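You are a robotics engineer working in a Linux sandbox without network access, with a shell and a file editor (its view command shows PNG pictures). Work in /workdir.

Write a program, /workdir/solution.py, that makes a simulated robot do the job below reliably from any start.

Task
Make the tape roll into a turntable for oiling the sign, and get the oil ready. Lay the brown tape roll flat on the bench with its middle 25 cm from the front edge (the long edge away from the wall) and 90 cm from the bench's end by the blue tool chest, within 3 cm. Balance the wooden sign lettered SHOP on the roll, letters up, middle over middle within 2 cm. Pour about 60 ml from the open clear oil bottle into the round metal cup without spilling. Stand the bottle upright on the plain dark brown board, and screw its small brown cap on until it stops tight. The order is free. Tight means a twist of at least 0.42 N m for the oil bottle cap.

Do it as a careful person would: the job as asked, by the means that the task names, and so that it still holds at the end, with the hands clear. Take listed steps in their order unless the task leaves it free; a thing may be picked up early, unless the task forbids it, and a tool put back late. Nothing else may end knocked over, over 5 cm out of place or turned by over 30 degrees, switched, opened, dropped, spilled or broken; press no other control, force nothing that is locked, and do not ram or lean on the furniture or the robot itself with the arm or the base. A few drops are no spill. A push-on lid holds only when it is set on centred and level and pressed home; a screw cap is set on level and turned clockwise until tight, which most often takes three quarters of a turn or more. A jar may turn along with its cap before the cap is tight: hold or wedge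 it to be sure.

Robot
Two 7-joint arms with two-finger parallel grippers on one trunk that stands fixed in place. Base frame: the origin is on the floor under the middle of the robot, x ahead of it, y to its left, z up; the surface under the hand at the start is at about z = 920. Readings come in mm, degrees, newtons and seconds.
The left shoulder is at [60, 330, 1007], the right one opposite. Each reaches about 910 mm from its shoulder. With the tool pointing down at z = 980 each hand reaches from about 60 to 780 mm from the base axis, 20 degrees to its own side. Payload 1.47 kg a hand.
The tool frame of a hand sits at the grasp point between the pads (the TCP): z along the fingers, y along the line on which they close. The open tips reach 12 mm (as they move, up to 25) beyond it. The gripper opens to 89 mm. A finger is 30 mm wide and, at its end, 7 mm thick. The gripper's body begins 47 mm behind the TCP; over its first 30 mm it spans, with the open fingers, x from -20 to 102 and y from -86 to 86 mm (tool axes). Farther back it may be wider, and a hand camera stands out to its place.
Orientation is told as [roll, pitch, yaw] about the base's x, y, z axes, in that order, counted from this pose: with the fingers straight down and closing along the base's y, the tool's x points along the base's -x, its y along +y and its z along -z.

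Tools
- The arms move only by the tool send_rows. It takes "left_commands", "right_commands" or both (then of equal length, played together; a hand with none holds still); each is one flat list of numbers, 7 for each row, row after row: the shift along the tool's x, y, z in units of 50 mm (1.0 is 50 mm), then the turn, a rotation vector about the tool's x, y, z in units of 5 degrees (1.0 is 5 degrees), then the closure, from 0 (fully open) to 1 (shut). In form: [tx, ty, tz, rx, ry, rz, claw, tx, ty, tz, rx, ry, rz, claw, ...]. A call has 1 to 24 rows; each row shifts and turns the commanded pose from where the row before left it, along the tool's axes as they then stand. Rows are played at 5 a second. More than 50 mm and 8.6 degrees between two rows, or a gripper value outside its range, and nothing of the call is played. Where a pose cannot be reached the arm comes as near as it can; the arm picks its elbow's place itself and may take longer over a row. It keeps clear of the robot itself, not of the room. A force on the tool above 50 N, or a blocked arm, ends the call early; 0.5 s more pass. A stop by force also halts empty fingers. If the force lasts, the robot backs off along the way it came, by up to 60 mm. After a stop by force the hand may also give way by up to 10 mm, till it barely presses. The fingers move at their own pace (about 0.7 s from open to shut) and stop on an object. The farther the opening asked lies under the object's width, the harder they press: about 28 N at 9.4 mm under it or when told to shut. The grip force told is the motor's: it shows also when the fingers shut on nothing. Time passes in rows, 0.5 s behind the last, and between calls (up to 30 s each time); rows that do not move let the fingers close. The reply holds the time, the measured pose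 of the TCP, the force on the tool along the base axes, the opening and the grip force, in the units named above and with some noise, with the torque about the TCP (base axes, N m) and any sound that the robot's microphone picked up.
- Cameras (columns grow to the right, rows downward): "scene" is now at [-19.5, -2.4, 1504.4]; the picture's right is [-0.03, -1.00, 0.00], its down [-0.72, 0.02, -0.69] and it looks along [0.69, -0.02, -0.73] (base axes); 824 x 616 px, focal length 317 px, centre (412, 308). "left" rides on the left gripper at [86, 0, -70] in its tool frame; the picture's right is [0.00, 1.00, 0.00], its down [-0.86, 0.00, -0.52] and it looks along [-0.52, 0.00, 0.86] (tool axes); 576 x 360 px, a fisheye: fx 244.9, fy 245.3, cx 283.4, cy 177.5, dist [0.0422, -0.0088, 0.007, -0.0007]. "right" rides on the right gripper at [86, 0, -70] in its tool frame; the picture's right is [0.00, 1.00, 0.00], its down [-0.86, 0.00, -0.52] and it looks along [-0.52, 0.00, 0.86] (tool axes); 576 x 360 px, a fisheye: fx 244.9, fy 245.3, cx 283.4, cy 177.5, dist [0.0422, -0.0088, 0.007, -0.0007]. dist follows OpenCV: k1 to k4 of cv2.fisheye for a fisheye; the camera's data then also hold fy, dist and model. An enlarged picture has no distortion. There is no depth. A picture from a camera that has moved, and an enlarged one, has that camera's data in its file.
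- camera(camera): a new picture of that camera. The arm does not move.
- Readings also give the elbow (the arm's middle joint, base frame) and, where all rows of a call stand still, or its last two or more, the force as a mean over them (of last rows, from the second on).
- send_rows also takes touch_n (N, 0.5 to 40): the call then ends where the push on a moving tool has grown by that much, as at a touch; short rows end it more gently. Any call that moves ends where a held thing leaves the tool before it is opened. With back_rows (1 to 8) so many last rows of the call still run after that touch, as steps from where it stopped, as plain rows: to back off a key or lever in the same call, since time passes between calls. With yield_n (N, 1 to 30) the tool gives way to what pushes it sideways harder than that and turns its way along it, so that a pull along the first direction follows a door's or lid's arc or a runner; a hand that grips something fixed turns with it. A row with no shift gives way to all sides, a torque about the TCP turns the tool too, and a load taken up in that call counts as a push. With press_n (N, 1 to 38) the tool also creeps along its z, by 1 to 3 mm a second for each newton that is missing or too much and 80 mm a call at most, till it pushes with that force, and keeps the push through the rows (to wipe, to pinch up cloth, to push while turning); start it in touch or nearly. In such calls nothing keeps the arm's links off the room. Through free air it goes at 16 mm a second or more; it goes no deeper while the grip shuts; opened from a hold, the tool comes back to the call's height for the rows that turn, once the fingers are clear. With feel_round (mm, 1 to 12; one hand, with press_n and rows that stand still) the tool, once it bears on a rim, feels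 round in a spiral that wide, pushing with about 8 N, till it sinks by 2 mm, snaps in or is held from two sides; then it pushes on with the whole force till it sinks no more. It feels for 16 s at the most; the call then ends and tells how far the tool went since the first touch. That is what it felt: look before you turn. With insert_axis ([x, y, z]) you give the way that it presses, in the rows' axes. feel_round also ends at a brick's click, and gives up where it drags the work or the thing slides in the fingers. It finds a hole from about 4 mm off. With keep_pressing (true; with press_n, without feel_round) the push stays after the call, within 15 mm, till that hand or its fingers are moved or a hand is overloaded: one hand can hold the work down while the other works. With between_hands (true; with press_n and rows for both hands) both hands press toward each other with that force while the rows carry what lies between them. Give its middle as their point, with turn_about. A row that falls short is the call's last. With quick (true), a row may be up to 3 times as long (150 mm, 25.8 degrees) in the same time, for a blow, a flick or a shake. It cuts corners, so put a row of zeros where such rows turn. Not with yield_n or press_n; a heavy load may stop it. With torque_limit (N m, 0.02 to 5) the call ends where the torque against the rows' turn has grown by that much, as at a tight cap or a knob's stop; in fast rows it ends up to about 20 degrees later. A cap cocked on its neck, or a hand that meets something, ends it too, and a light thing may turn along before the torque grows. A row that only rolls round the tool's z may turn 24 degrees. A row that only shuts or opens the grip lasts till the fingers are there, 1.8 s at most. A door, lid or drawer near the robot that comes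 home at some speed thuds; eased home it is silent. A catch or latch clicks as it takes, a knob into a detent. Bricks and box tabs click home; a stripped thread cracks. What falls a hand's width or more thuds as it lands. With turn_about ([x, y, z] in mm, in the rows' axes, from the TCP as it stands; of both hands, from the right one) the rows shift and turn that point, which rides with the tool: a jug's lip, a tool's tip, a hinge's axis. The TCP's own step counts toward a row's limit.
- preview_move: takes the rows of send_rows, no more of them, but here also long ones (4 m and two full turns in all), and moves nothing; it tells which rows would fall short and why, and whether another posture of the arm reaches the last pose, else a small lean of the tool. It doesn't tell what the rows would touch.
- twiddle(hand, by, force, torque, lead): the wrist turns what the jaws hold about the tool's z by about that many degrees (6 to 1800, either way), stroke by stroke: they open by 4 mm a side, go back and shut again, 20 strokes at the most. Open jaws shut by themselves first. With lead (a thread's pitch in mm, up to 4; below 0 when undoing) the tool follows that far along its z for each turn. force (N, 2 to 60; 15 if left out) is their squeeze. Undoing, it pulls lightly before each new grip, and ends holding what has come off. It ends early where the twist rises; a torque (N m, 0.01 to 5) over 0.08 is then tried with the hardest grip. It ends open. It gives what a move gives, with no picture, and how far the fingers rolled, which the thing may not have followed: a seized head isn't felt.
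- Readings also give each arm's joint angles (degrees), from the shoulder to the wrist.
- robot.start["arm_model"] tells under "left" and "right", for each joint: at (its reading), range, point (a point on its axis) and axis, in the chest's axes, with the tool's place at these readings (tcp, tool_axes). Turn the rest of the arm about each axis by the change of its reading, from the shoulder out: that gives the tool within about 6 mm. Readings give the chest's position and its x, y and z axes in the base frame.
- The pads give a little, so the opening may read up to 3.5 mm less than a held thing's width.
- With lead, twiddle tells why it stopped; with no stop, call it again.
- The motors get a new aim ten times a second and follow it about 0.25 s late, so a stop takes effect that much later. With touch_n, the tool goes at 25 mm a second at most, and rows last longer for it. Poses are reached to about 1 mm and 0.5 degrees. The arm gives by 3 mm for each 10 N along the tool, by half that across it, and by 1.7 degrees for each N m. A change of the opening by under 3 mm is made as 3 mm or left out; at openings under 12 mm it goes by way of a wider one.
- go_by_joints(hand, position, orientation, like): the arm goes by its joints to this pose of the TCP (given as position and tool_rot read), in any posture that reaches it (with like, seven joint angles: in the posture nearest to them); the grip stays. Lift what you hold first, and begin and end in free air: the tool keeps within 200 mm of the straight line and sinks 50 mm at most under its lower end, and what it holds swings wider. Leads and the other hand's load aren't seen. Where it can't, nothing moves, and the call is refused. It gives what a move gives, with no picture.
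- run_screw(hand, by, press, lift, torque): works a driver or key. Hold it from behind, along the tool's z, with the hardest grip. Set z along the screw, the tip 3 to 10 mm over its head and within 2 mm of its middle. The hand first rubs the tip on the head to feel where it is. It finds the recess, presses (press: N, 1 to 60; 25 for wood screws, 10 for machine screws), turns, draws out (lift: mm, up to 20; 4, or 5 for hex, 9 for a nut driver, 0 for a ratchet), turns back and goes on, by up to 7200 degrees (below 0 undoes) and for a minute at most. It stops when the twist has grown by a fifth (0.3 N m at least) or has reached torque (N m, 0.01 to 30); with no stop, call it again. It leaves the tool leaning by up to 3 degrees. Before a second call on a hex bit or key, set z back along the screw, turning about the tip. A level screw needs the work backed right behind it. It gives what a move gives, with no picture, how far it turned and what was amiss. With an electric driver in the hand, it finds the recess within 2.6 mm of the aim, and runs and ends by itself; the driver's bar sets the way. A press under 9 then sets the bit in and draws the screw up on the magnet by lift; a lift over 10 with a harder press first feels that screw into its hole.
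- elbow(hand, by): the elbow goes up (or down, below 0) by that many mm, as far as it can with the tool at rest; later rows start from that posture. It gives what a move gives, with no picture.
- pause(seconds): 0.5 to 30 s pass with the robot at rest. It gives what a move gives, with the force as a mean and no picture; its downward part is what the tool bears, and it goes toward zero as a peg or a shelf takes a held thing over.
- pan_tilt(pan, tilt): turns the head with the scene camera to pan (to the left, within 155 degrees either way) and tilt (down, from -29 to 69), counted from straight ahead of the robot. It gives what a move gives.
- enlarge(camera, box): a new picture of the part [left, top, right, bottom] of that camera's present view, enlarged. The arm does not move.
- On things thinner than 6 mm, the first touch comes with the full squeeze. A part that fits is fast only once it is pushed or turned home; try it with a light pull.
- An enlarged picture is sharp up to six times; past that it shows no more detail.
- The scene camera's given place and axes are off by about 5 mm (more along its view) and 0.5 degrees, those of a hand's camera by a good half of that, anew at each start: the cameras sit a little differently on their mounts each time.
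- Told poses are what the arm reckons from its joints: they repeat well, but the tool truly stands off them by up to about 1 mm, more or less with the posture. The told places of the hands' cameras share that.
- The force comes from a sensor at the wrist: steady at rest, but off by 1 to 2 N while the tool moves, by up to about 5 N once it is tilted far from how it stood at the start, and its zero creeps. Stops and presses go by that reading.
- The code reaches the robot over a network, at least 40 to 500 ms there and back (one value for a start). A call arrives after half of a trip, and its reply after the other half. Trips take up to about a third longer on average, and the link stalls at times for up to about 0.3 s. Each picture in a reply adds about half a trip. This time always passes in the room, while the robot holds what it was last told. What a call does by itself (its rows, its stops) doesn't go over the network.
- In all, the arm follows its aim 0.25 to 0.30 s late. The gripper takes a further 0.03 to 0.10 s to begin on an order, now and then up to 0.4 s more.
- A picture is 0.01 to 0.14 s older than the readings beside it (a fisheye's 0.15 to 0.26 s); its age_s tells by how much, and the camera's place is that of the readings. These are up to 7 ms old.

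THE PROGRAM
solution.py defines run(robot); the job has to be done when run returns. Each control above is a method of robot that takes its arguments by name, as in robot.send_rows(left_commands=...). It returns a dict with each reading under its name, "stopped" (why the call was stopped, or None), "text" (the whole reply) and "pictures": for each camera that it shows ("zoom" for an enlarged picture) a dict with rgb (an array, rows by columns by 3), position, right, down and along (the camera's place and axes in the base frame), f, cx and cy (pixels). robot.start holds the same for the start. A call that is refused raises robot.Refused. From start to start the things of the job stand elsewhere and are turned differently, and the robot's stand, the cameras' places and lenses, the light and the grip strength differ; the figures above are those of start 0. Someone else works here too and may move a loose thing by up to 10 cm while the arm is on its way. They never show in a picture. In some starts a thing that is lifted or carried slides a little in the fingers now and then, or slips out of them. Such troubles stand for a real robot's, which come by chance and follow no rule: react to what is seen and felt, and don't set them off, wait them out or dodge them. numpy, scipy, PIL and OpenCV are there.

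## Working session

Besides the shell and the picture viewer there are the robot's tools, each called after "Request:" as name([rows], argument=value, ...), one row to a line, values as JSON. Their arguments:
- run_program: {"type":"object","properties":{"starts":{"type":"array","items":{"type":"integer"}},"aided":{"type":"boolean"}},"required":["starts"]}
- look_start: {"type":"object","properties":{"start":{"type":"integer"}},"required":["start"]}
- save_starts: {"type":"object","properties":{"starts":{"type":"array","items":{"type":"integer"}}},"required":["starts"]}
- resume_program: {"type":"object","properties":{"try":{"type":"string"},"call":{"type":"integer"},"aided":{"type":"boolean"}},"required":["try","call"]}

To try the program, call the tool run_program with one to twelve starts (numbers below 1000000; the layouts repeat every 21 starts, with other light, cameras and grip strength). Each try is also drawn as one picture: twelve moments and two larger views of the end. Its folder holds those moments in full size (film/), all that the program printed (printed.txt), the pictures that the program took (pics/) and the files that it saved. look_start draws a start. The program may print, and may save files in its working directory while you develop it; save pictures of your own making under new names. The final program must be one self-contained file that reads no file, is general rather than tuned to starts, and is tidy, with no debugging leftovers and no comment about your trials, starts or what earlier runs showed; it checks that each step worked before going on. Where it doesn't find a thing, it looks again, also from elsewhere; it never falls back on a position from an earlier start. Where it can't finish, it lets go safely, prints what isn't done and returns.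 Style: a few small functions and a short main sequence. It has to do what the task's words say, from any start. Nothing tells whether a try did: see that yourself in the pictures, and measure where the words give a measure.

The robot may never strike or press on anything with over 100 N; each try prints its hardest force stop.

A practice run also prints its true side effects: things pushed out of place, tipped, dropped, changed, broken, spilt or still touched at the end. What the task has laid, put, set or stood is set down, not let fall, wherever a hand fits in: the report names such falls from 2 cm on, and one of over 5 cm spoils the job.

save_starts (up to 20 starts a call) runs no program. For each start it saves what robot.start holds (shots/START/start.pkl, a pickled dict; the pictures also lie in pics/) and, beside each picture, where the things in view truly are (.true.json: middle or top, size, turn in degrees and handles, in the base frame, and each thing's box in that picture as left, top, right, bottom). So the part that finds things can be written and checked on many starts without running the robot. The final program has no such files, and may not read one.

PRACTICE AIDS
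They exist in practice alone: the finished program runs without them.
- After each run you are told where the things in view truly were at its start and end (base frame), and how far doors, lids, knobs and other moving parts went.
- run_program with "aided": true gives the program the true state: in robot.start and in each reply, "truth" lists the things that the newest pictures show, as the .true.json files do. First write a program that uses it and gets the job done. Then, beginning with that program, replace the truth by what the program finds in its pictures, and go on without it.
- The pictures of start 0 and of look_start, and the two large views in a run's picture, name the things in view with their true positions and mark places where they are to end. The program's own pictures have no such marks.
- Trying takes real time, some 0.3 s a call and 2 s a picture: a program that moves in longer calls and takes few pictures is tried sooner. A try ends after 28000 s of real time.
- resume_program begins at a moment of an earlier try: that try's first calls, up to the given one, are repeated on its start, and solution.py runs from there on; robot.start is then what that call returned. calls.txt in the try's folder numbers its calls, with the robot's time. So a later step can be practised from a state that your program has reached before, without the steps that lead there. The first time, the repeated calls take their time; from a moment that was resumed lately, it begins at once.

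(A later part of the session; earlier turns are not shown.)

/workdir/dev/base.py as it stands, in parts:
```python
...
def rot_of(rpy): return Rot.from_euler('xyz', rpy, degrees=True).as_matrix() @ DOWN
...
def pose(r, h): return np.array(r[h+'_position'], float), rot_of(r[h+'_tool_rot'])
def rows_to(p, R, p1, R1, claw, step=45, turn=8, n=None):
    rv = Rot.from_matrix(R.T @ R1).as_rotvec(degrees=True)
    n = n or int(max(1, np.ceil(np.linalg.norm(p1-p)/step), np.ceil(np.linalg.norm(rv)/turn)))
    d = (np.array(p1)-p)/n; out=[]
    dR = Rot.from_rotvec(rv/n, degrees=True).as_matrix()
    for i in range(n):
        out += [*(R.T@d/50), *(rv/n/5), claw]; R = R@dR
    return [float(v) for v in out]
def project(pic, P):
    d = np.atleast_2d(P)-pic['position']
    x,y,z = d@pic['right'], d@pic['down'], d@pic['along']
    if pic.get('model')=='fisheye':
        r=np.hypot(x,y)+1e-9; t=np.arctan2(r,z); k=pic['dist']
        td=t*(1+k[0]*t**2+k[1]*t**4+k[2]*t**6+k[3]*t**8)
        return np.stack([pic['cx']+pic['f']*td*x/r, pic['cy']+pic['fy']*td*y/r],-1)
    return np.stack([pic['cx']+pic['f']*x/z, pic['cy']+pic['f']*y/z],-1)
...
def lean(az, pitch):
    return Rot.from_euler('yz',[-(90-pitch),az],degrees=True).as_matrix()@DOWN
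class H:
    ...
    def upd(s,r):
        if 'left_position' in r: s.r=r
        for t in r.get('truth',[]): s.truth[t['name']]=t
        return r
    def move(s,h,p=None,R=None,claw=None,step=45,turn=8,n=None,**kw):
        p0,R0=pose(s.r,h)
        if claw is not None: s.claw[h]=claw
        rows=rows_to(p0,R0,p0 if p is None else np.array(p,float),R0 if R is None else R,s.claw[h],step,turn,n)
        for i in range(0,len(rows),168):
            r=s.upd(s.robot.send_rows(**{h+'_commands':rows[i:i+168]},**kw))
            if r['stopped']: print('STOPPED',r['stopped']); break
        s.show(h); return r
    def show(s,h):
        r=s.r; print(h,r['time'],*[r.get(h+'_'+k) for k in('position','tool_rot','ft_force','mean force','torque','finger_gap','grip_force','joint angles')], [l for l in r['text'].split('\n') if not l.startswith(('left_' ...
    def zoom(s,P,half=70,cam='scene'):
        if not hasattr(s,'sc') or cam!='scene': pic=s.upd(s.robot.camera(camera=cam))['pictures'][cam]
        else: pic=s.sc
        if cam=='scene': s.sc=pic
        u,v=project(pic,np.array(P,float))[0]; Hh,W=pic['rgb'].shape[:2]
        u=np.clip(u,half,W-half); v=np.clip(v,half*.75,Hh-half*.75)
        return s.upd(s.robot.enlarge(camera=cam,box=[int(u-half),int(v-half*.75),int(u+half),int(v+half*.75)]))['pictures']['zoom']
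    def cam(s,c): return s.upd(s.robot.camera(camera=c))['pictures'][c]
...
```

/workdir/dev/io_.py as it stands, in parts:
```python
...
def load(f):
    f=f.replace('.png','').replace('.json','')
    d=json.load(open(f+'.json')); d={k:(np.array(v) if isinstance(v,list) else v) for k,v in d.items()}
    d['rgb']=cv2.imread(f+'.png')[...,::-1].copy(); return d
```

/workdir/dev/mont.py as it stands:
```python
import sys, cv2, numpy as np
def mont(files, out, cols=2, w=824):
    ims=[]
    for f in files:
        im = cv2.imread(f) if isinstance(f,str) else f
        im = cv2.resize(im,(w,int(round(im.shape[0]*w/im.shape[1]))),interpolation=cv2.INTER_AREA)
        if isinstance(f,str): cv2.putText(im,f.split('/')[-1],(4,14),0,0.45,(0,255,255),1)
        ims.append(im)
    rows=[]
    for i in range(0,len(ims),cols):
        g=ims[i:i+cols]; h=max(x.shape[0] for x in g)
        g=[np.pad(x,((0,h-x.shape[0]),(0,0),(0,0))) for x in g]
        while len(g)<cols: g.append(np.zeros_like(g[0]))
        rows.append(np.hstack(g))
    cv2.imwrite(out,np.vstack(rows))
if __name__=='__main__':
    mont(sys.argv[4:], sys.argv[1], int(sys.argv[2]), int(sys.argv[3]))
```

Request:
run_program(starts=[3], aided=true)

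```text
start 3: the program ran to its end; ended at 43 s after 33 calls; force stops 0; side effects: oil bottle is still touched; picture: runs/005_start3/film.png
truly, at the start (base frame, mm): tape roll middle [439.0, -153.0, 937.0], turned 90.0 degrees; bench wing top top [820.0, 130.0, 920.0], turned -90.0 degrees; engraved shop sign middle [735.0, -363.0, 929.0], turned -90.0 degrees; finishing oil bottle middle [455.0, 38.0, 1004.0], turned -30.0 degrees; oil cup middle [527.0, 365.0, 950.0], turned 7.0 degrees; walnut blank middle [670.0, 115.0, 929.0], turned -84.0 degrees; oil bottle cap middle [450.0, -60.0, 928.0], turned -90.0 degrees
truly, at the end (base frame, mm): tape roll middle [439.0, -153.0, 937.0], turned 90.0 degrees; bench wing top top [820.0, 130.0, 920.0], turned -90.0 degrees; engraved shop sign middle [735.0, -363.0, 929.0], turned -90.0 degrees; finishing oil bottle middle [455.0, 39.0, 1034.0], turned -30.0 degrees; oil cup middle [527.0, 365.0, 950.0], turned 7.0 degrees; walnut blank middle [670.0, 115.0, 929.0], turned -84.0 degrees; oil bottle cap middle [450.0, -60.0, 928.0], turned -90.0 degrees; sanding block middle [685.0, 255.0, 935.0], turned -18.0 degrees; sponge middle [675.0, 365.0, 936.0]
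, -40.9, 82.9, -39.1, 129.9, -154.0] []
left 7.7 [200.4, 620.2, 1250.7] [0.1, -0.1, 45.0] [0.0, -0.1, -0.1] None [0.01, 0.01, 0.0] 88.9 0.1 [33.3, -45.1, -41.7, 84.0, -36.2, 126.8, -157.6] []
left 14.0 [406.3, 124.2, 1192.4] [0.0, -50.1, -60.1] [-0.2, -0.3, -0.1] None [-0.02, -0.03, 0.0] 88.9 0.1 [99.6, -76.0, -41.3, 133.4, -50.9, 61.7, -170.9] []
left 16.3 [406.4, 122.0, 1071.7] [0.0, -49.9, -59.6] [0.0, -0.1, -0.1] None [-0.05, -0.03, -0.03] 88.9 0.0 [92.4, -83.1, -55.5, 150.4, -64.5, 50.6, -169.3] []
left 18.0 [432.0, 76.3, 1026.9] [-0.1, -50.0, -60.0] [-0.3, -0.3, -0.1] None [-0.02, -0.04, 0.0] 88.9 0.0 [100.4, -75.0, -67.3, 148.0, -76.3, 40.0, -162.6] []
left 21.1 [451.9, 42.7, 995.1] [0.0, -50.0, -60.1] [-0.1, -0.1, -0.2] None [-0.05, -0.02, -0.02] 88.9 0.1 [109.2, -70.6, -76.0, 143.7, -86.0, 34.6, -155.6] []
right 24.8 [255.5, -76.9, 1123.0] [-0.8, -40.0, 30.6] [0.0, -0.1, 0.2] None [-0.01, 0.02, 0.02] 88.9 0.0 [57.5, -59.7, 5.2, 150.2, -18.9, 55.9, -142.8] []
left 27.1 [451.9, 42.9, 995.3] [0.0, -50.1, -60.0] [0.0, -0.4, -0.2] [-0.12, -0.41, -0.1] [-0.03, -0.03, -0.01] 61.6 28.4 [109.1, -70.6, -75.9, 143.7, -86.0, 34.6, -155.6] []
left 29.7 [451.9, 42.9, 995.3] [0.0, -50.1, -60.0] [-0.2, -0.4, -0.1] [-0.17, -0.41, -0.13] [-0.03, -0.03, 0.01] 61.6 28.1 [109.1, -70.6, -75.9, 143.7, -86.0, 34.6, -155.7] []
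{'name': 'finishing oil bottle', 'centre': [455.0, 38.0, 1004.0], 'size': [62.0, 62.0, 168.0], 'yaw': -30.0, 'tilt': 0, 'foot_top_z': [920.0, 1088.0]}
left 31.6 [452.3, 42.8, 1024.8] [-0.1, -50.0, -60.0] [-0.1, -0.3, -2.3] None [-0.03, -0.03, -0.01] 61.6 27.4 [108.8, -70.2, -71.1, 142.1, -80.0, 37.3, -158.0] []
left 34.2 [452.0, 43.4, 1024.9] [0.0, -50.0, -60.0] [0.0, -0.5, -2.3] [-0.16, -0.42, -2.36] [0.0, -0.02, 0.0] 61.6 28.4 [108.7, -70.3, -71.1, 142.2, -79.9, 37.3, -158.2] []
left 36.9 [452.0, 43.4, 1024.9] [0.0, -50.0, -60.0] [-0.2, -0.4, -2.4] [-0.15, -0.46, -2.38] [-0.03, -0.04, 0.01] 61.6 27.3 [108.7, -70.3, -71.1, 142.2, -79.9, 37.3, -158.2] []
left 39.5 [452.0, 43.4, 1024.9] [0.0, -50.0, -60.0] [-0.1, -0.4, -2.4] [-0.14, -0.48, -2.41] [-0.03, -0.04, 0.01] 61.6 28.2 [108.7, -70.3, -71.1, 142.2, -79.9, 37.3, -158.2] []
left 42.2 [452.0, 43.4, 1024.9] [0.0, -50.0, -60.0] [-0.1, -0.4, -2.5] [-0.13, -0.47, -2.43] [-0.04, -0.04, 0.0] 61.6 28.4 [108.7, -70.3, -71.1, 142.2, -79.9, 37.3, -158.2] []
{'name': 'finishing oil bottle', 'centre': [455.0, 39.0, 1034.0], 'size': [62.0, 62.0, 168.0], 'yaw': -30.0, 'tilt': 0, 'foot_top_z': [950.0, 1118.0]}
```

```bash
cd /workdir/runs/005_start3/pics; ls *.png | tr '\n' ' '; python3 /workdir/dev/mont.py /workdir/pics/a.png 3 560 $(ls *.png | sed -n '6,20p')
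```

```text
000_left.png 000_right.png 000_scene.png 005_scene.png 006_scene.png 007_zoom.png 009_left.png 012_left.png 014_left.png 015_zoom.png 017_left.png 018_zoom.png 021_right.png 022_right.png 023_zoom.png 027_right.png 028_zoom.png 029_left.png 037_right.png 038_zoom.png 039_left.png 
```

View /workdir/pics/a.png

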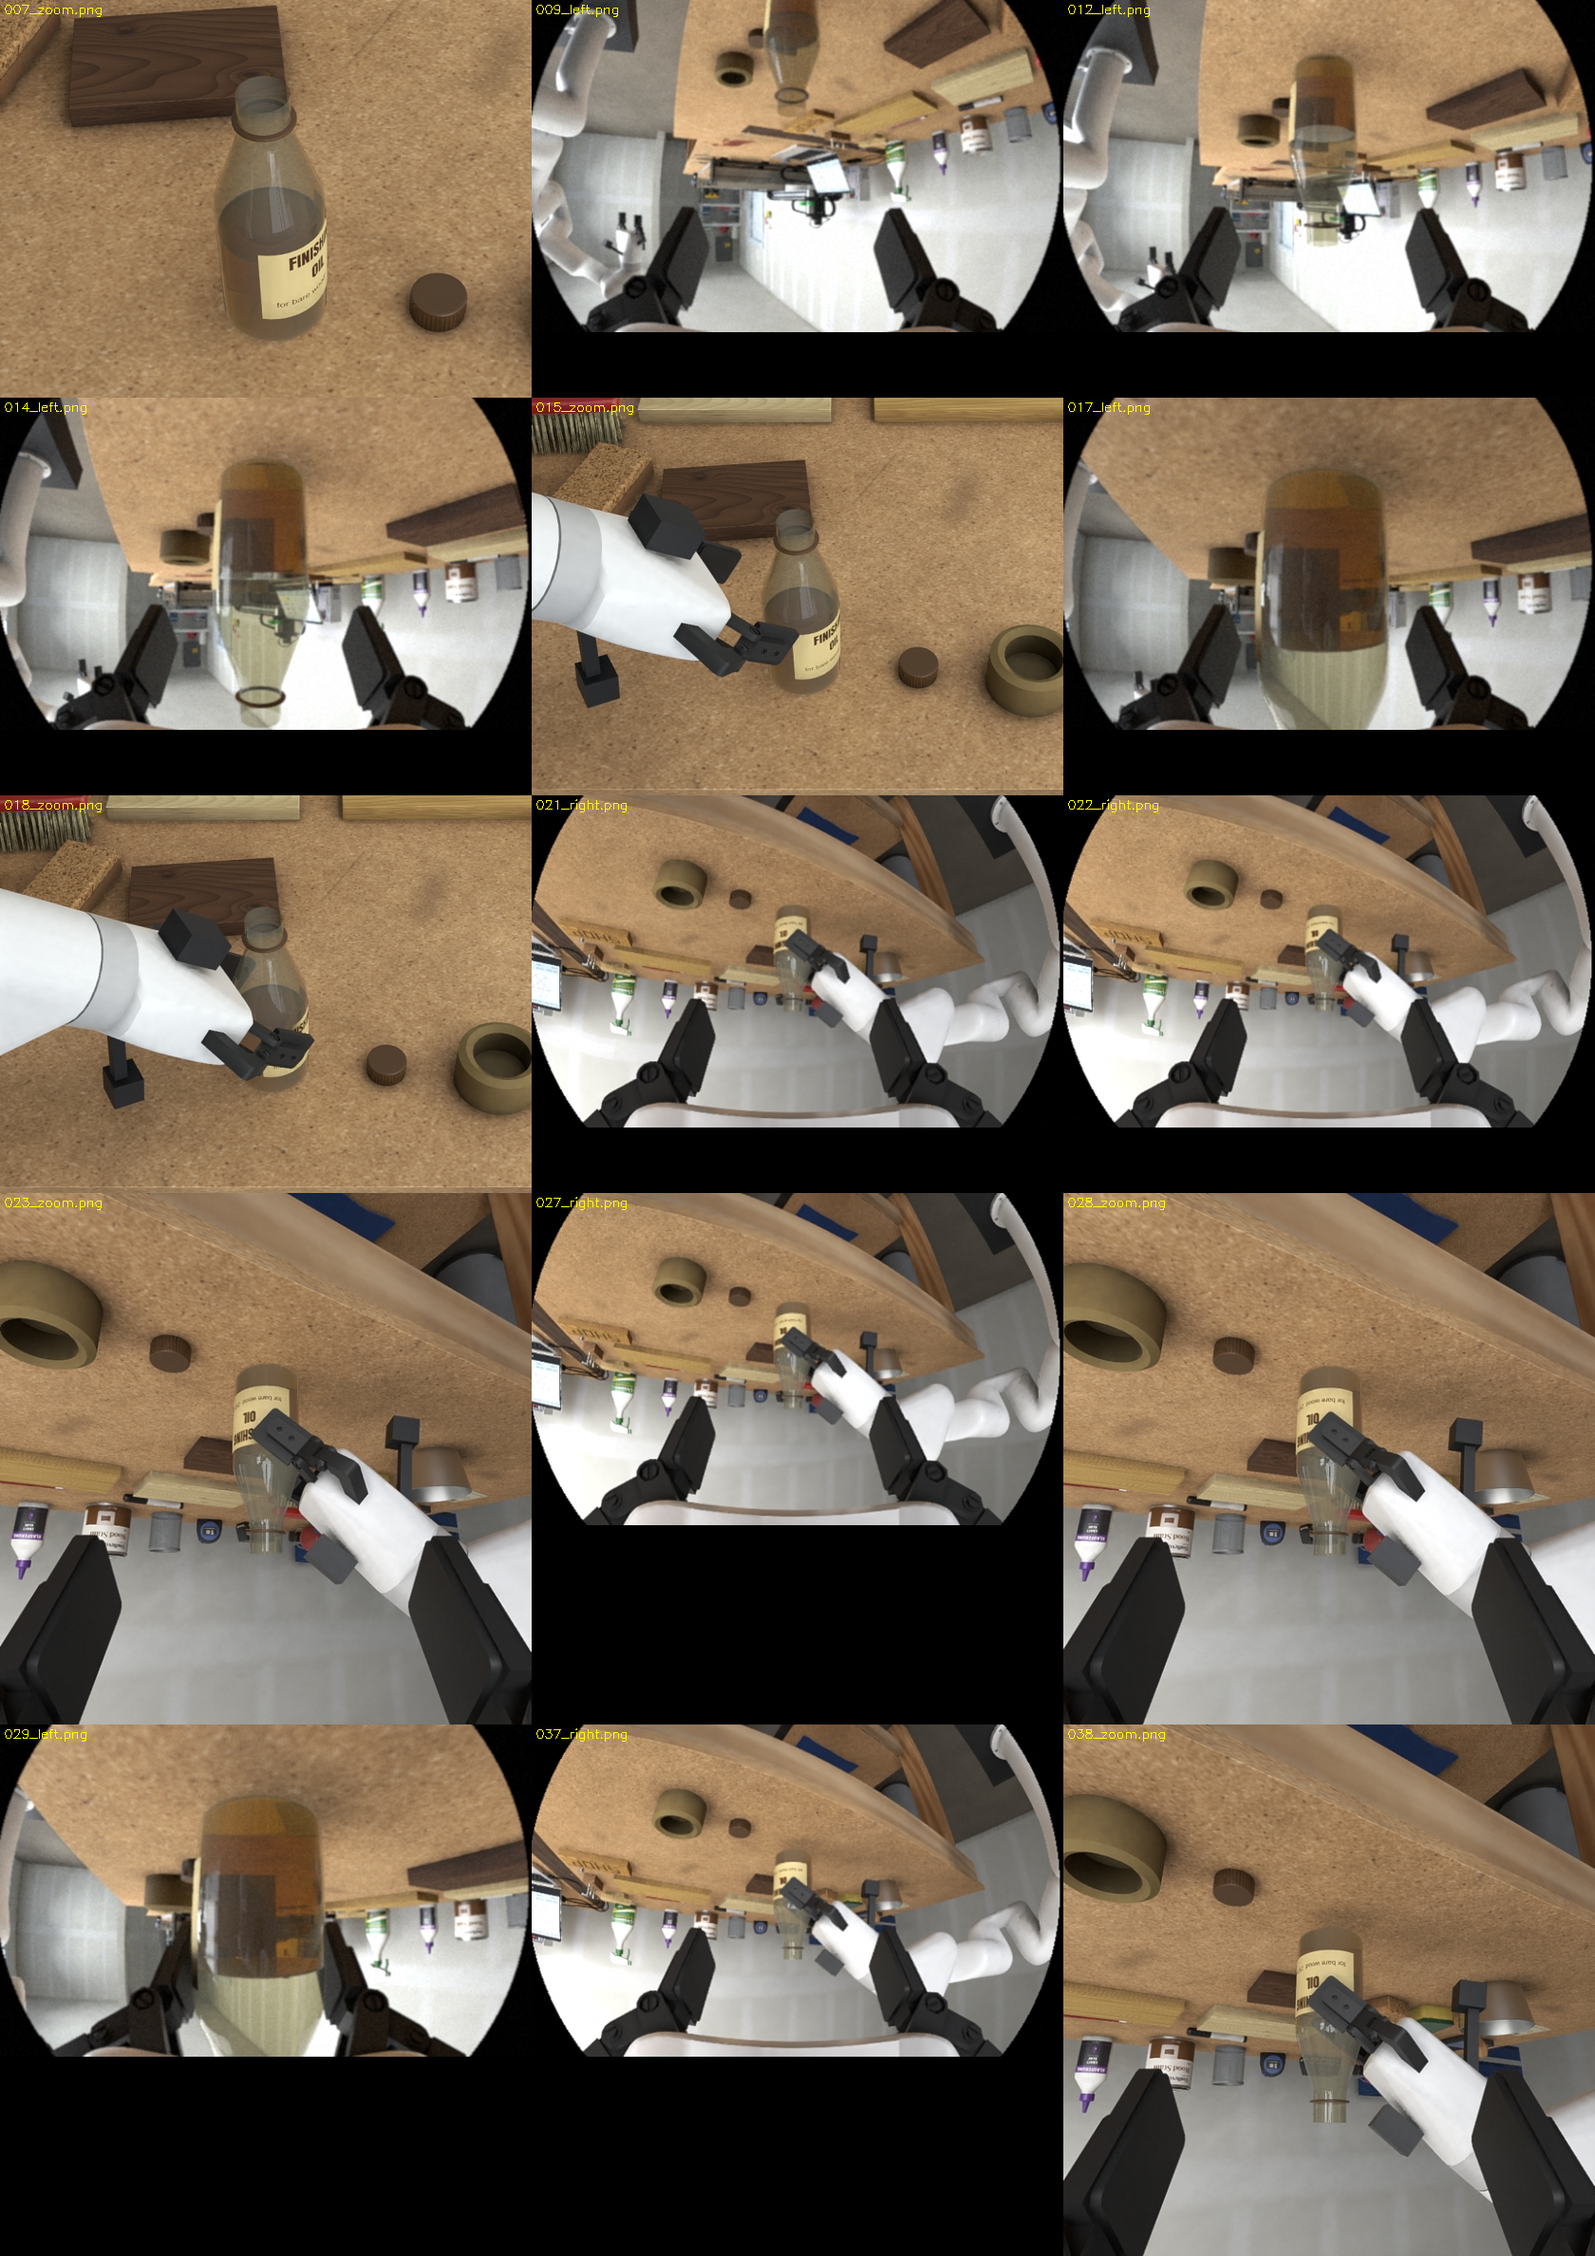

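```bash
cd /workdir/dev; cat > rect.py <<'EOF'
from base import *; from io_ import load
def rect(p,o,ex,ey,xr,yr,k=3,grid=20):
    xs=np.arange(xr[0],xr[1],1/k); ys=np.arange(yr[1],yr[0],-1/k)
    P=np.array(o,float)+xs[None,:,None]*np.array(ex)+ys[:,None,None]*np.array(ey)
    uv=project(p,P.reshape(-1,3)).astype(np.float32).reshape(len(ys),len(xs),2)
    im=cv2.remap(p['rgb'],uv[...,0],uv[...,1],cv2.INTER_CUBIC)[...,::-1].copy()
    for x in range(int(np.ceil(xr[0]/grid))*grid,xr[1],grid):
        for y in range(int(np.ceil(yr[0]/grid))*grid,yr[1],grid):
            cv2.circle(im,(int((x-xr[0])*k),int((yr[1]-y)*k)),1,(0,0,255),-1)
        cv2.putText(im,str(x),(int((x-xr[0])*k)-8,10),0,.35,(0,255,255))
    for y in range(int(np.ceil(yr[0]/grid))*grid,yr[1],grid): cv2.putText(im,str(y),(0,int((yr[1]-y)*k)+4),0,.35,(0,255,255))
    return im
EOF
python3 -c "
from rect import *
p=load('../runs/005_start3/pics/028_zoom')
f=np.array([.5,-.866,0])
cv2.imwrite('../pics/a.png',rect(p,(455,38,920),f,(0,0,1),(-200,60),(-10,250)))
"
```

```text
(no output)
```

View /workdir/pics/a.png

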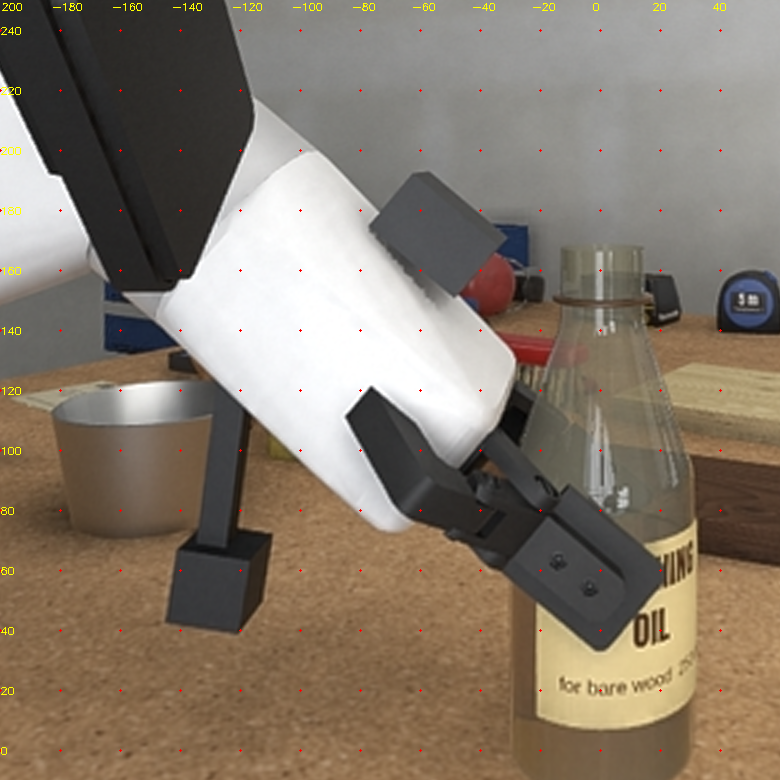

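```bash
cd /workdir; cat >> dev/base.py <<'EOF'
def rows_through(p,R,poses,claw):
    out=[]
    for p1,R1 in poses:
        out+=rows_to(p,R,p1,R1,claw); p,R=p1,R1
    return out
def rolled(R,tilt,pitch):
    a=np.radians(pitch); rho=np.arccos((np.cos(np.radians(tilt))-np.sin(a)**2)/np.cos(a)**2)
    return R@Rot.from_rotvec([0,0,-rho]).as_matrix()
EOF
cat dev/base.py > solution.py; cat >> solution.py <<'EOF'
def run(robot):
    h=H(robot)
    h.move('right',[200,-620,1250],rot_of([0,0,-45]))
    h.move('left',[200,620,1250],rot_of([0,0,45]))
    h.upd(robot.pan_tilt(pan=0,tilt=48)); h.cam('scene')
    b=h.at('finishing oil bottle'); c=h.at('oil cup')
    h.zoom(b); h.zoom(c)
    az=-60; R=lean(az,30); f=np.array([np.cos(np.radians(az)),np.sin(np.radians(az)),0])
    g=np.array([b[0],b[1],998])-8*f
    h.move('left',g-70*R[:,2]+[0,0,160],R)
    h.upd(robot.elbow(hand='left',by=200)); h.show('left')
    h.move('left',g-70*R[:,2],R)
    h.move('left',g,R,step=10,touch_n=3)
    h.move('left',claw=1)
    h.upd(robot.pause(seconds=1)); h.show('left')
    h.cam('left')
    h.move('left',g+[0,0,30],R,step=10)
    h.upd(robot.pause(seconds=1)); h.show('left')
    mouth=R.T@(np.array([b[0],b[1],1088])-g)
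    h.move('left',g+[0,0,90],R,step=20)
    R=lean(-85,30)
    def at(t):
        Rt=rolled(R,t,30); a=np.radians(t)
        up=Rt@(R.T@[0,0,1.]); d=up*[1,1,0]; d/=np.linalg.norm(d)+1e-9
        m=np.array([c[0],c[1],920+max(118,168*np.cos(a)+31*np.sin(a)+35+50*np.clip((55-t)/20,0,1))])-12*d*np.sin(a)
        return m-Rt@mouth,Rt
    h.move('left',*at(0),step=25,turn=4)
    h.upd(robot.elbow(hand='left',by=200)); h.show('left')
    h.upd(robot.pause(seconds=2)); h.show('left'); h.cam('left')
    h.move('right',c+[-150,-330,170],lean(60,50))
    def go(ts):
        r=h.upd(robot.send_rows(left_commands=rows_through(*pose(h.r,'left'),[at(t) for t in ts],1)))
        if r['stopped']: print(r['stopped'])
    go(np.linspace(0,56,16)[1:]); h.show('left')
    h.zoom(c+[0,0,60]); h.zoom(c+[0,0,60],100,'right')
    w0=None
    for t in np.arange(58,90,2.):
        go([t-1,t]); ws=[]
        for i in range(3):
            h.upd(robot.pause(seconds=0.7)); ws.append(h.r['left_mean force'][2])
        print('TILT',t,h.r['time'],ws,h.r['left_torque'],h.truth['finishing oil bottle'])
        w0=w0 or ws[-1]
        if t>=66: h.zoom(c+[0,0,60])
        if ws[-1]-w0>0.6: break
    h.zoom(c+[0,0,60],100,'right'); h.cam('left')
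    go(np.linspace(t,0,18)[1:]); h.upd(robot.pause(seconds=2)); h.show('left'); h.cam('left'); h.zoom(c)
    h.move('left',g+[0,0,90],lean(az,30),step=25,turn=4)
    h.move('left',g+[0,0,30],lean(az,30),step=25,turn=4)
    h.upd(robot.pause(seconds=1)); h.show('left')
    h.move('left',g-[0,0,5],step=5,touch_n=3); h.cam('left')
    h.move('left',claw=0)
    h.upd(robot.pause(seconds=1)); h.show('left'); h.zoom(c); h.zoom(b)
EOF
```

```text
(no output)
```

Request:
run_program(starts=[3], aided=true)

```text
start 3: the program ran to its end; ended at 143 s after 118 calls; force stops 0; side effects: none; picture: runs/006_start3/film.png
truly, at the start (base frame, mm): tape roll middle [439.0, -153.0, 937.0], turned 90.0 degrees; bench wing top top [820.0, 130.0, 920.0], turned -90.0 degrees; engraved shop sign middle [735.0, -363.0, 929.0], turned -90.0 degrees; finishing oil bottle middle [455.0, 38.0, 1004.0], turned -30.0 degrees; oil cup middle [527.0, 365.0, 950.0], turned 7.0 degrees; walnut blank middle [670.0, 115.0, 929.0], turned -84.0 degrees; oil bottle cap middle [450.0, -60.0, 928.0], turned -90.0 degrees
truly, at the end (base frame, mm): tape roll middle [439.0, -153.0, 937.0], turned 90.0 degrees; bench wing top top [820.0, 130.0, 920.0], turned -90.0 degrees; finishing oil bottle middle [454.0, 38.0, 1004.0], turned -29.0 degrees; walnut blank middle [670.0, 115.0, 929.0], turned -84.0 degrees; oil bottle cap middle [450.0, -60.0, 928.0], turned -90.0 degrees; sanding block middle [685.0, 255.0, 935.0], turned -18.0 degrees; sponge middle [675.0, 365.0, 936.0]
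.14, -2.06, -2.01] [-0.03, -0.01, -0.06] {'name': 'finishing oil bottle', 'centre': [450.0, 306.0, 1032.0], 'size': [62.0, 62.0, 168.0], 'yaw': -46.0, 'tilt': 87, 'foot_top_z': [986.0, 1079.0]}
TILT 88.0 124.8 [-1.86, -1.81, -1.78] [-0.01, -0.01, -0.07] {'name': 'finishing oil bottle', 'centre': [451.0, 305.0, 1035.0], 'size': [62.0, 62.0, 168.0], 'yaw': -46.0, 'tilt': 88, 'foot_top_z': [991.0, 1079.0]}
left 131.2 [466.0, 355.1, 1086.0] [-49.3, -39.2, -23.8] [0.1, -0.3, -1.7] [0.1, -0.29, -1.79] [-0.03, -0.03, -0.08] 61.2 27.1 [100.2, -115.4, -46.2, 114.2, -48.7, 98.4, -175.2] ['hardest press of base, trunk or arm so far: 36 N', 'stops so far: 2']
left 134.9 [450.2, 45.0, 1088.6] [0.4, -60.3, -60.4] [0.3, -0.2, -1.7] None [-0.04, -0.01, -0.04] 61.2 27.5 [114.6, -91.3, -63.3, 142.2, -91.4, 50.4, -155.5] ['hardest press of base, trunk or arm so far: 36 N', 'stops so far: 2']
left 136.1 [451.3, 44.7, 1027.8] [-0.7, -60.1, -59.3] [0.2, -0.2, -1.8] None [-0.05, 0.01, -0.06] 61.2 28.1 [111.6, -94.7, -73.3, 146.2, -100.6, 46.5, -154.8] ['hardest press of base, trunk or arm so far: 36 N', 'stops so far: 2']
left 137.8 [451.3, 44.8, 1028.3] [-0.7, -60.1, -59.4] [0.1, -0.4, -1.7] [0.04, -0.38, -1.6] [-0.03, -0.02, -0.02] 61.2 27.9 [111.7, -94.7, -73.2, 146.1, -100.4, 46.6, -154.8] ['hardest press of base, trunk or arm so far: 36 N', 'stops so far: 2']
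STOPPED stopped in row 6 (left hand): the arm was blocked (forearm on something outside); the commanded pose is now the measured one
left 139.5 [448.2, 42.5, 1017.5] [1.9, -60.2, -61.9] [0.0, -0.4, -1.7] None [-0.04, -0.03, -0.01] 61.2 27.9 [111.1, -94.3, -75.2, 147.1, -103.1, 45.3, -154.5] ['the left forearm leant on something, up to 53 N', 'hardest press of base, trunk or arm so far: 50 N', 'stops so far: 3', 'stopped in row 6 (left hand): the arm was blocked (forearm on something outside); the commanded pose is now the measured one']
left 141.0 [449.6, 43.3, 1018.2] [2.1, -60.2, -62.1] [0.3, -0.4, -0.2] [0.18, -0.4, -0.52] [-0.05, -0.02, -0.04] 88.9 0.1 [111.1, -94.3, -75.1, 146.9, -102.9, 45.2, -154.9] ['the left forearm leant on something, up to 14 N', 'hardest press of base, trunk or arm so far: 50 N', 'stops so far: 3']
left 142.7 [449.6, 43.3, 1018.2] [2.1, -60.2, -62.1] [0.2, -0.5, -0.2] [0.22, -0.38, -0.19] [-0.04, -0.03, -0.03] 88.9 0.0 [111.1, -94.3, -75.1, 146.9, -102.9, 45.2, -154.9] ['the left forearm leant on something, up to 10 N', 'hardest press of base, trunk or arm so far: 50 N', 'stops so far: 3']
```

```bash
cd /workdir/runs; d=$(ls -d * | tail -1); cut -c1-230 $d/printed.txt; ls $d/pics/*.png | xargs -n1 basename | tr '\n' ' '
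```

```text
right 3.6 [201.2, -619.2, 1251.4] [-0.3, 0.1, -45.0] [0.0, -0.2, 0.0] None [0.02, 0.0, 0.0] 88.9 0.0 [38.6, -47.8, -40.8, 83.0, -39.2, 129.9, -153.9] []
left 6.9 [199.7, 620.2, 1250.4] [-0.1, 0.0, 44.9] [0.3, -0.4, 0.0] None [0.05, 0.04, 0.0] 88.9 0.1 [33.3, -45.2, -41.8, 83.9, -36.1, 126.9, -157.6] []
left 12.6 [420.3, 97.0, 1194.3] [-0.3, -59.8, -59.8] [-0.1, -0.2, 0.0] None [-0.03, -0.04, 0.01] 88.9 0.1 [96.5, -73.6, -46.7, 138.5, -54.2, 43.6, -170.2] []
left 13.8 [420.4, 97.1, 1193.8] [-0.3, -59.9, -59.7] [-0.1, -0.2, 0.0] None [-0.04, -0.03, -0.01] 88.9 0.0 [92.3, -69.8, -46.3, 139.4, -48.7, 39.4, -173.8] ['left hand out of reach, approached as far as the arm can: row 1']
left 15.4 [420.0, 97.5, 1032.6] [-0.3, -60.0, -59.6] [-0.2, -0.4, -0.2] None [-0.03, -0.05, 0.02] 88.9 0.1 [89.0, -74.2, -71.3, 155.5, -79.2, 23.8, -165.4] []
left 18.8 [452.5, 44.5, 998.4] [0.6, -60.2, -60.8] [0.0, -0.2, 0.0] None [-0.04, -0.01, -0.03] 88.9 0.1 [106.0, -65.9, -82.6, 145.0, -100.3, 16.9, -146.2] []
left 20.7 [452.3, 44.4, 998.7] [0.5, -60.2, -60.7] [-0.1, -0.3, 2.7] [0.0, -0.36, 1.64] [0.01, 0.0, 0.01] 61.2 28.1 [106.0, -65.9, -82.6, 145.1, -100.3, 16.8, -146.1] []
left 22.3 [452.3, 44.4, 998.7] [0.5, -60.2, -60.7] [0.0, -0.4, 2.7] [0.05, -0.38, 2.65] [0.0, 0.02, -0.01] 61.2 27.6 [106.0, -65.9, -82.6, 145.1, -100.4, 16.8, -146.1] []
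left 23.8 [451.0, 45.1, 1027.7] [-0.4, -59.8, -59.5] [0.0, -0.2, -2.3] None [-0.06, -0.04, -0.03] 61.2 27.4 [103.8, -64.5, -76.9, 145.3, -90.1, 18.4, -151.1] []
left 25.5 [450.9, 44.9, 1027.6] [-0.5, -59.8, -59.4] [0.0, -0.4, -2.3] [0.02, -0.43, -2.33] [-0.04, -0.03, -0.02] 61.2 28.1 [103.8, -64.5, -76.9, 145.3, -90.1, 18.4, -151.0] []
left 26.9 [450.7, 45.6, 1088.9] [0.4, -60.0, -60.3] [-0.3, -0.2, -2.0] None [-0.02, -0.02, 0.01] 61.2 28.0 [102.6, -66.1, -66.5, 142.9, -75.8, 25.5, -159.1] []
STOPPED stopped in row 5 (left hand): the arm was blocked (forearm on something outside); the commanded pose is now the measured one
left 28.5 [464.0, 113.9, 1090.0] [2.1, -60.3, -67.4] [0.0, -0.4, -2.3] None [-0.03, -0.01, -0.02] 61.2 28.2 [108.3, -103.9, -60.3, 141.5, -80.1, 59.0, -175.9] ['left hand out of reach, approached as far as the arm can: row 4 (row 
left 29.4 [464.0, 113.7, 1090.6] [2.3, -60.3, -67.5] [-0.2, -0.3, -2.2] None [-0.03, -0.02, -0.01] 61.2 28.4 [108.3, -103.7, -60.3, 141.5, -80.2, 58.9, -175.9] ['left hand out of reach, approached as far as the arm can: row 1', 's
left 32.1 [463.9, 113.7, 1090.6] [2.3, -60.3, -67.5] [-0.2, -0.4, -2.2] [-0.13, -0.31, -2.18] [-0.01, -0.02, 0.0] 61.2 27.3 [108.3, -103.7, -60.3, 141.5, -80.2, 58.9, -175.9] ['stops so far: 1']
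right 36.3 [376.2, 35.3, 1120.3] [0.3, -39.8, 59.7] [-0.1, -0.1, 0.2] None [-0.02, -0.01, 0.0] 88.9 0.0 [100.9, -38.2, -44.5, 131.6, -34.7, 39.8, -166.6] ['stops so far: 1']
stopped in row 1 (left hand): the arm was blocked (forearm on something outside); the commanded pose is now the measured one
left 38.0 [458.9, 117.7, 1102.9] [3.9, -60.1, -68.2] [0.0, -0.5, -2.5] None [-0.03, -0.02, -0.01] 61.2 27.7 [108.8, -103.6, -57.5, 141.6, -79.6, 60.8, -174.9] ['left hand out of reach, approached as far as the arm can: row 1 (row 
TILT 58.0 45.2 [-2.42, -2.42, -2.41] [-0.03, -0.05, -0.04] {'name': 'finishing oil bottle', 'centre': [452.0, 333.0, 1025.0], 'size': [62.0, 62.0, 168.0], 'yaw': -34.0, 'tilt': 58, 'foot_top_z': [944.0, 1107.0]}
TILT 60.0 50.3 [-2.13, -2.11, -2.12] [0.01, -0.06, -0.03] {'name': 'finishing oil bottle', 'centre': [451.0, 331.0, 1023.0], 'size': [62.0, 62.0, 168.0], 'yaw': -35.0, 'tilt': 61, 'foot_top_z': [944.0, 1102.0]}
TILT 62.0 55.4 [-2.14, -2.13, -2.14] [0.0, -0.05, -0.03] {'name': 'finishing oil bottle', 'centre': [449.0, 329.0, 1022.0], 'size': [62.0, 62.0, 168.0], 'yaw': -34.0, 'tilt': 62, 'foot_top_z': [944.0, 1099.0]}
TILT 64.0 60.6 [-2.29, -2.31, -2.32] [-0.03, -0.05, -0.05] {'name': 'finishing oil bottle', 'centre': [448.0, 327.0, 1019.0], 'size': [62.0, 62.0, 168.0], 'yaw': -34.0, 'tilt': 64, 'foot_top_z': [943.0, 1094.0]}
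TILT 66.0 65.6 [-2.28, -2.27, -2.25] [0.0, -0.03, -0.05] {'name': 'finishing oil bottle', 'centre': [449.0, 325.0, 1017.0], 'size': [62.0, 62.0, 168.0], 'yaw': -35.0, 'tilt': 66, 'foot_top_z': [944.0, 1091.0]}
TILT 68.0 71.0 [-2.24, -2.25, -2.26] [-0.01, -0.05, -0.04] {'name': 'finishing oil bottle', 'centre': [447.0, 324.0, 1015.0], 'size': [62.0, 62.0, 168.0], 'yaw': -35.0, 'tilt': 68, 'foot_top_z': [944.0, 1086.0]}
TILT 70.0 76.5 [-2.32, -2.31, -2.32] [-0.02, -0.04, -0.04] {'name': 'finishing oil bottle', 'centre': [447.0, 322.0, 1013.0], 'size': [62.0, 62.0, 168.0], 'yaw': -35.0, 'tilt': 70, 'foot_top_z': [944.0, 1082.0]}
TILT 72.0 82.0 [-2.28, -2.32, -2.33] [-0.02, -0.05, -0.03] {'name': 'finishing oil bottle', 'centre': [446.0, 320.0, 1012.0], 'size': [62.0, 62.0, 168.0], 'yaw': -36.0, 'tilt': 72, 'foot_top_z': [946.0, 1078.0]}
TILT 74.0 87.4 [-2.29, -2.3, -2.31] [-0.02, -0.04, -0.06] {'name': 'finishing oil bottle', 'centre': [447.0, 318.0, 1015.0], 'size': [62.0, 62.0, 168.0], 'yaw': -36.0, 'tilt': 74, 'foot_top_z': [951.0, 1079.0]}
TILT 76.0 92.8 [-2.36, -2.37, -2.38] [-0.01, -0.03, -0.07] {'name': 'finishing oil bottle', 'centre': [447.0, 316.0, 1017.0], 'size': [62.0, 62.0, 168.0], 'yaw': -38.0, 'tilt': 76, 'foot_top_z': [956.0, 1078.0]}
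TILT 78.0 98.1 [-2.54, -2.53, -2.52] [-0.03, -0.02, -0.06] {'name': 'finishing oil bottle', 'centre': [447.0, 314.0, 1021.0], 'size': [62.0, 62.0, 168.0], 'yaw': -38.0, 'tilt': 78, 'foot_top_z': [962.0, 1079.0]}
TILT 80.0 103.5 [-2.38, -2.35, -2.33] [-0.04, -0.01, -0.07] {'name': 'finishing oil bottle', 'centre': [448.0, 312.0, 1023.0], 'size': [62.0, 62.0, 168.0], 'yaw': -39.0, 'tilt': 80, 'foot_top_z': [967.0, 1079.0]}
TILT 82.0 108.9 [-2.23, -2.26, -2.26] [0.0, -0.03, -0.05] {'name': 'finishing oil bottle', 'centre': [448.0, 310.0, 1026.0], 'size': [62.0, 62.0, 168.0], 'yaw': -41.0, 'tilt': 82, 'foot_top_z': [974.0, 1079.0]}
TILT 84.0 114.3 [-2.19, -2.13, -2.09] [-0.01, -0.02, -0.05] {'name': 'finishing oil bottle', 'centre': [450.0, 309.0, 1030.0], 'size': [62.0, 62.0, 168.0], 'yaw': -43.0, 'tilt': 84, 'foot_top_z': [980.0, 1079.0]}
TILT 86.0 119.5 [-2.14, -2.06, -2.01] [-0.03, -0.01, -0.06] {'name': 'finishing oil bottle', 'centre': [450.0, 306.0, 1032.0], 'size': [62.0, 62.0, 168.0], 'yaw': -46.0, 'tilt': 87, 'foot_top_z': [986.0, 1079.0]}
TILT 88.0 124.8 [-1.86, -1.81, -1.78] [-0.01, -0.01, -0.07] {'name': 'finishing oil bottle', 'centre': [451.0, 305.0, 1035.0], 'size': [62.0, 62.0, 168.0], 'yaw': -46.0, 'tilt': 88, 'foot_top_z': [991.0, 1079.0]}
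left 131.2 [466.0, 355.1, 1086.0] [-49.3, -39.2, -23.8] [0.1, -0.3, -1.7] [0.1, -0.29, -1.79] [-0.03, -0.03, -0.08] 61.2 27.1 [100.2, -115.4, -46.2, 114.2, -48.7, 98.4, -175.2] ['hardest press of base, trunk or arm so far: 36 N', 
left 134.9 [450.2, 45.0, 1088.6] [0.4, -60.3, -60.4] [0.3, -0.2, -1.7] None [-0.04, -0.01, -0.04] 61.2 27.5 [114.6, -91.3, -63.3, 142.2, -91.4, 50.4, -155.5] ['hardest press of base, trunk or arm so far: 36 N', 'stops so far: 2']
left 136.1 [451.3, 44.7, 1027.8] [-0.7, -60.1, -59.3] [0.2, -0.2, -1.8] None [-0.05, 0.01, -0.06] 61.2 28.1 [111.6, -94.7, -73.3, 146.2, -100.6, 46.5, -154.8] ['hardest press of base, trunk or arm so far: 36 N', 'stops so far: 2']
left 137.8 [451.3, 44.8, 1028.3] [-0.7, -60.1, -59.4] [0.1, -0.4, -1.7] [0.04, -0.38, -1.6] [-0.03, -0.02, -0.02] 61.2 27.9 [111.7, -94.7, -73.2, 146.1, -100.4, 46.6, -154.8] ['hardest press of base, trunk or arm so far: 36 N', 's
STOPPED stopped in row 6 (left hand): the arm was blocked (forearm on something outside); the commanded pose is now the measured one
left 139.5 [448.2, 42.5, 1017.5] [1.9, -60.2, -61.9] [0.0, -0.4, -1.7] None [-0.04, -0.03, -0.01] 61.2 27.9 [111.1, -94.3, -75.2, 147.1, -103.1, 45.3, -154.5] ['the left forearm leant on something, up to 53 N', 'hardest press of b
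left 141.0 [449.6, 43.3, 1018.2] [2.1, -60.2, -62.1] [0.3, -0.4, -0.2] [0.18, -0.4, -0.52] [-0.05, -0.02, -0.04] 88.9 0.1 [111.1, -94.3, -75.1, 146.9, -102.9, 45.2, -154.9] ['the left forearm leant on something, up to 14 N', 'hard
left 142.7 [449.6, 43.3, 1018.2] [2.1, -60.2, -62.1] [0.2, -0.5, -0.2] [0.22, -0.38, -0.19] [-0.04, -0.03, -0.03] 88.9 0.0 [111.1, -94.3, -75.1, 146.9, -102.9, 45.2, -154.9] ['the left forearm leant on something, up to 10 N', 'har
000_left.png 000_right.png 000_scene.png 005_scene.png 006_scene.png 007_zoom.png 008_zoom.png 017_left.png 026_left.png 030_zoom.png 031_right.png 032_zoom.png 058_zoom.png 064_zoom.png 070_zoom.png 076_zoom.png 082_zoom.png 088_zoom.png 094_zoom.png 100_zoom.png 106_zoom.png 111_zoom.png 117_zoom.png 123_zoom.png 124_right.png 125_zoom.png 126_left.png 130_left.png 131_zoom.png 137_left.png 140_zoom.png 141_zoom.png 
```

```bash
cd /workdir/runs/006_start3/pics; python3 /workdir/dev/mont.py /workdir/pics/a.png 3 500 008_zoom.png 100_zoom.png 111_zoom.png 123_zoom.png 125_zoom.png 140_zoom.png 017_left.png 126_left.png 137_left.png
```

```text
(no output)
```

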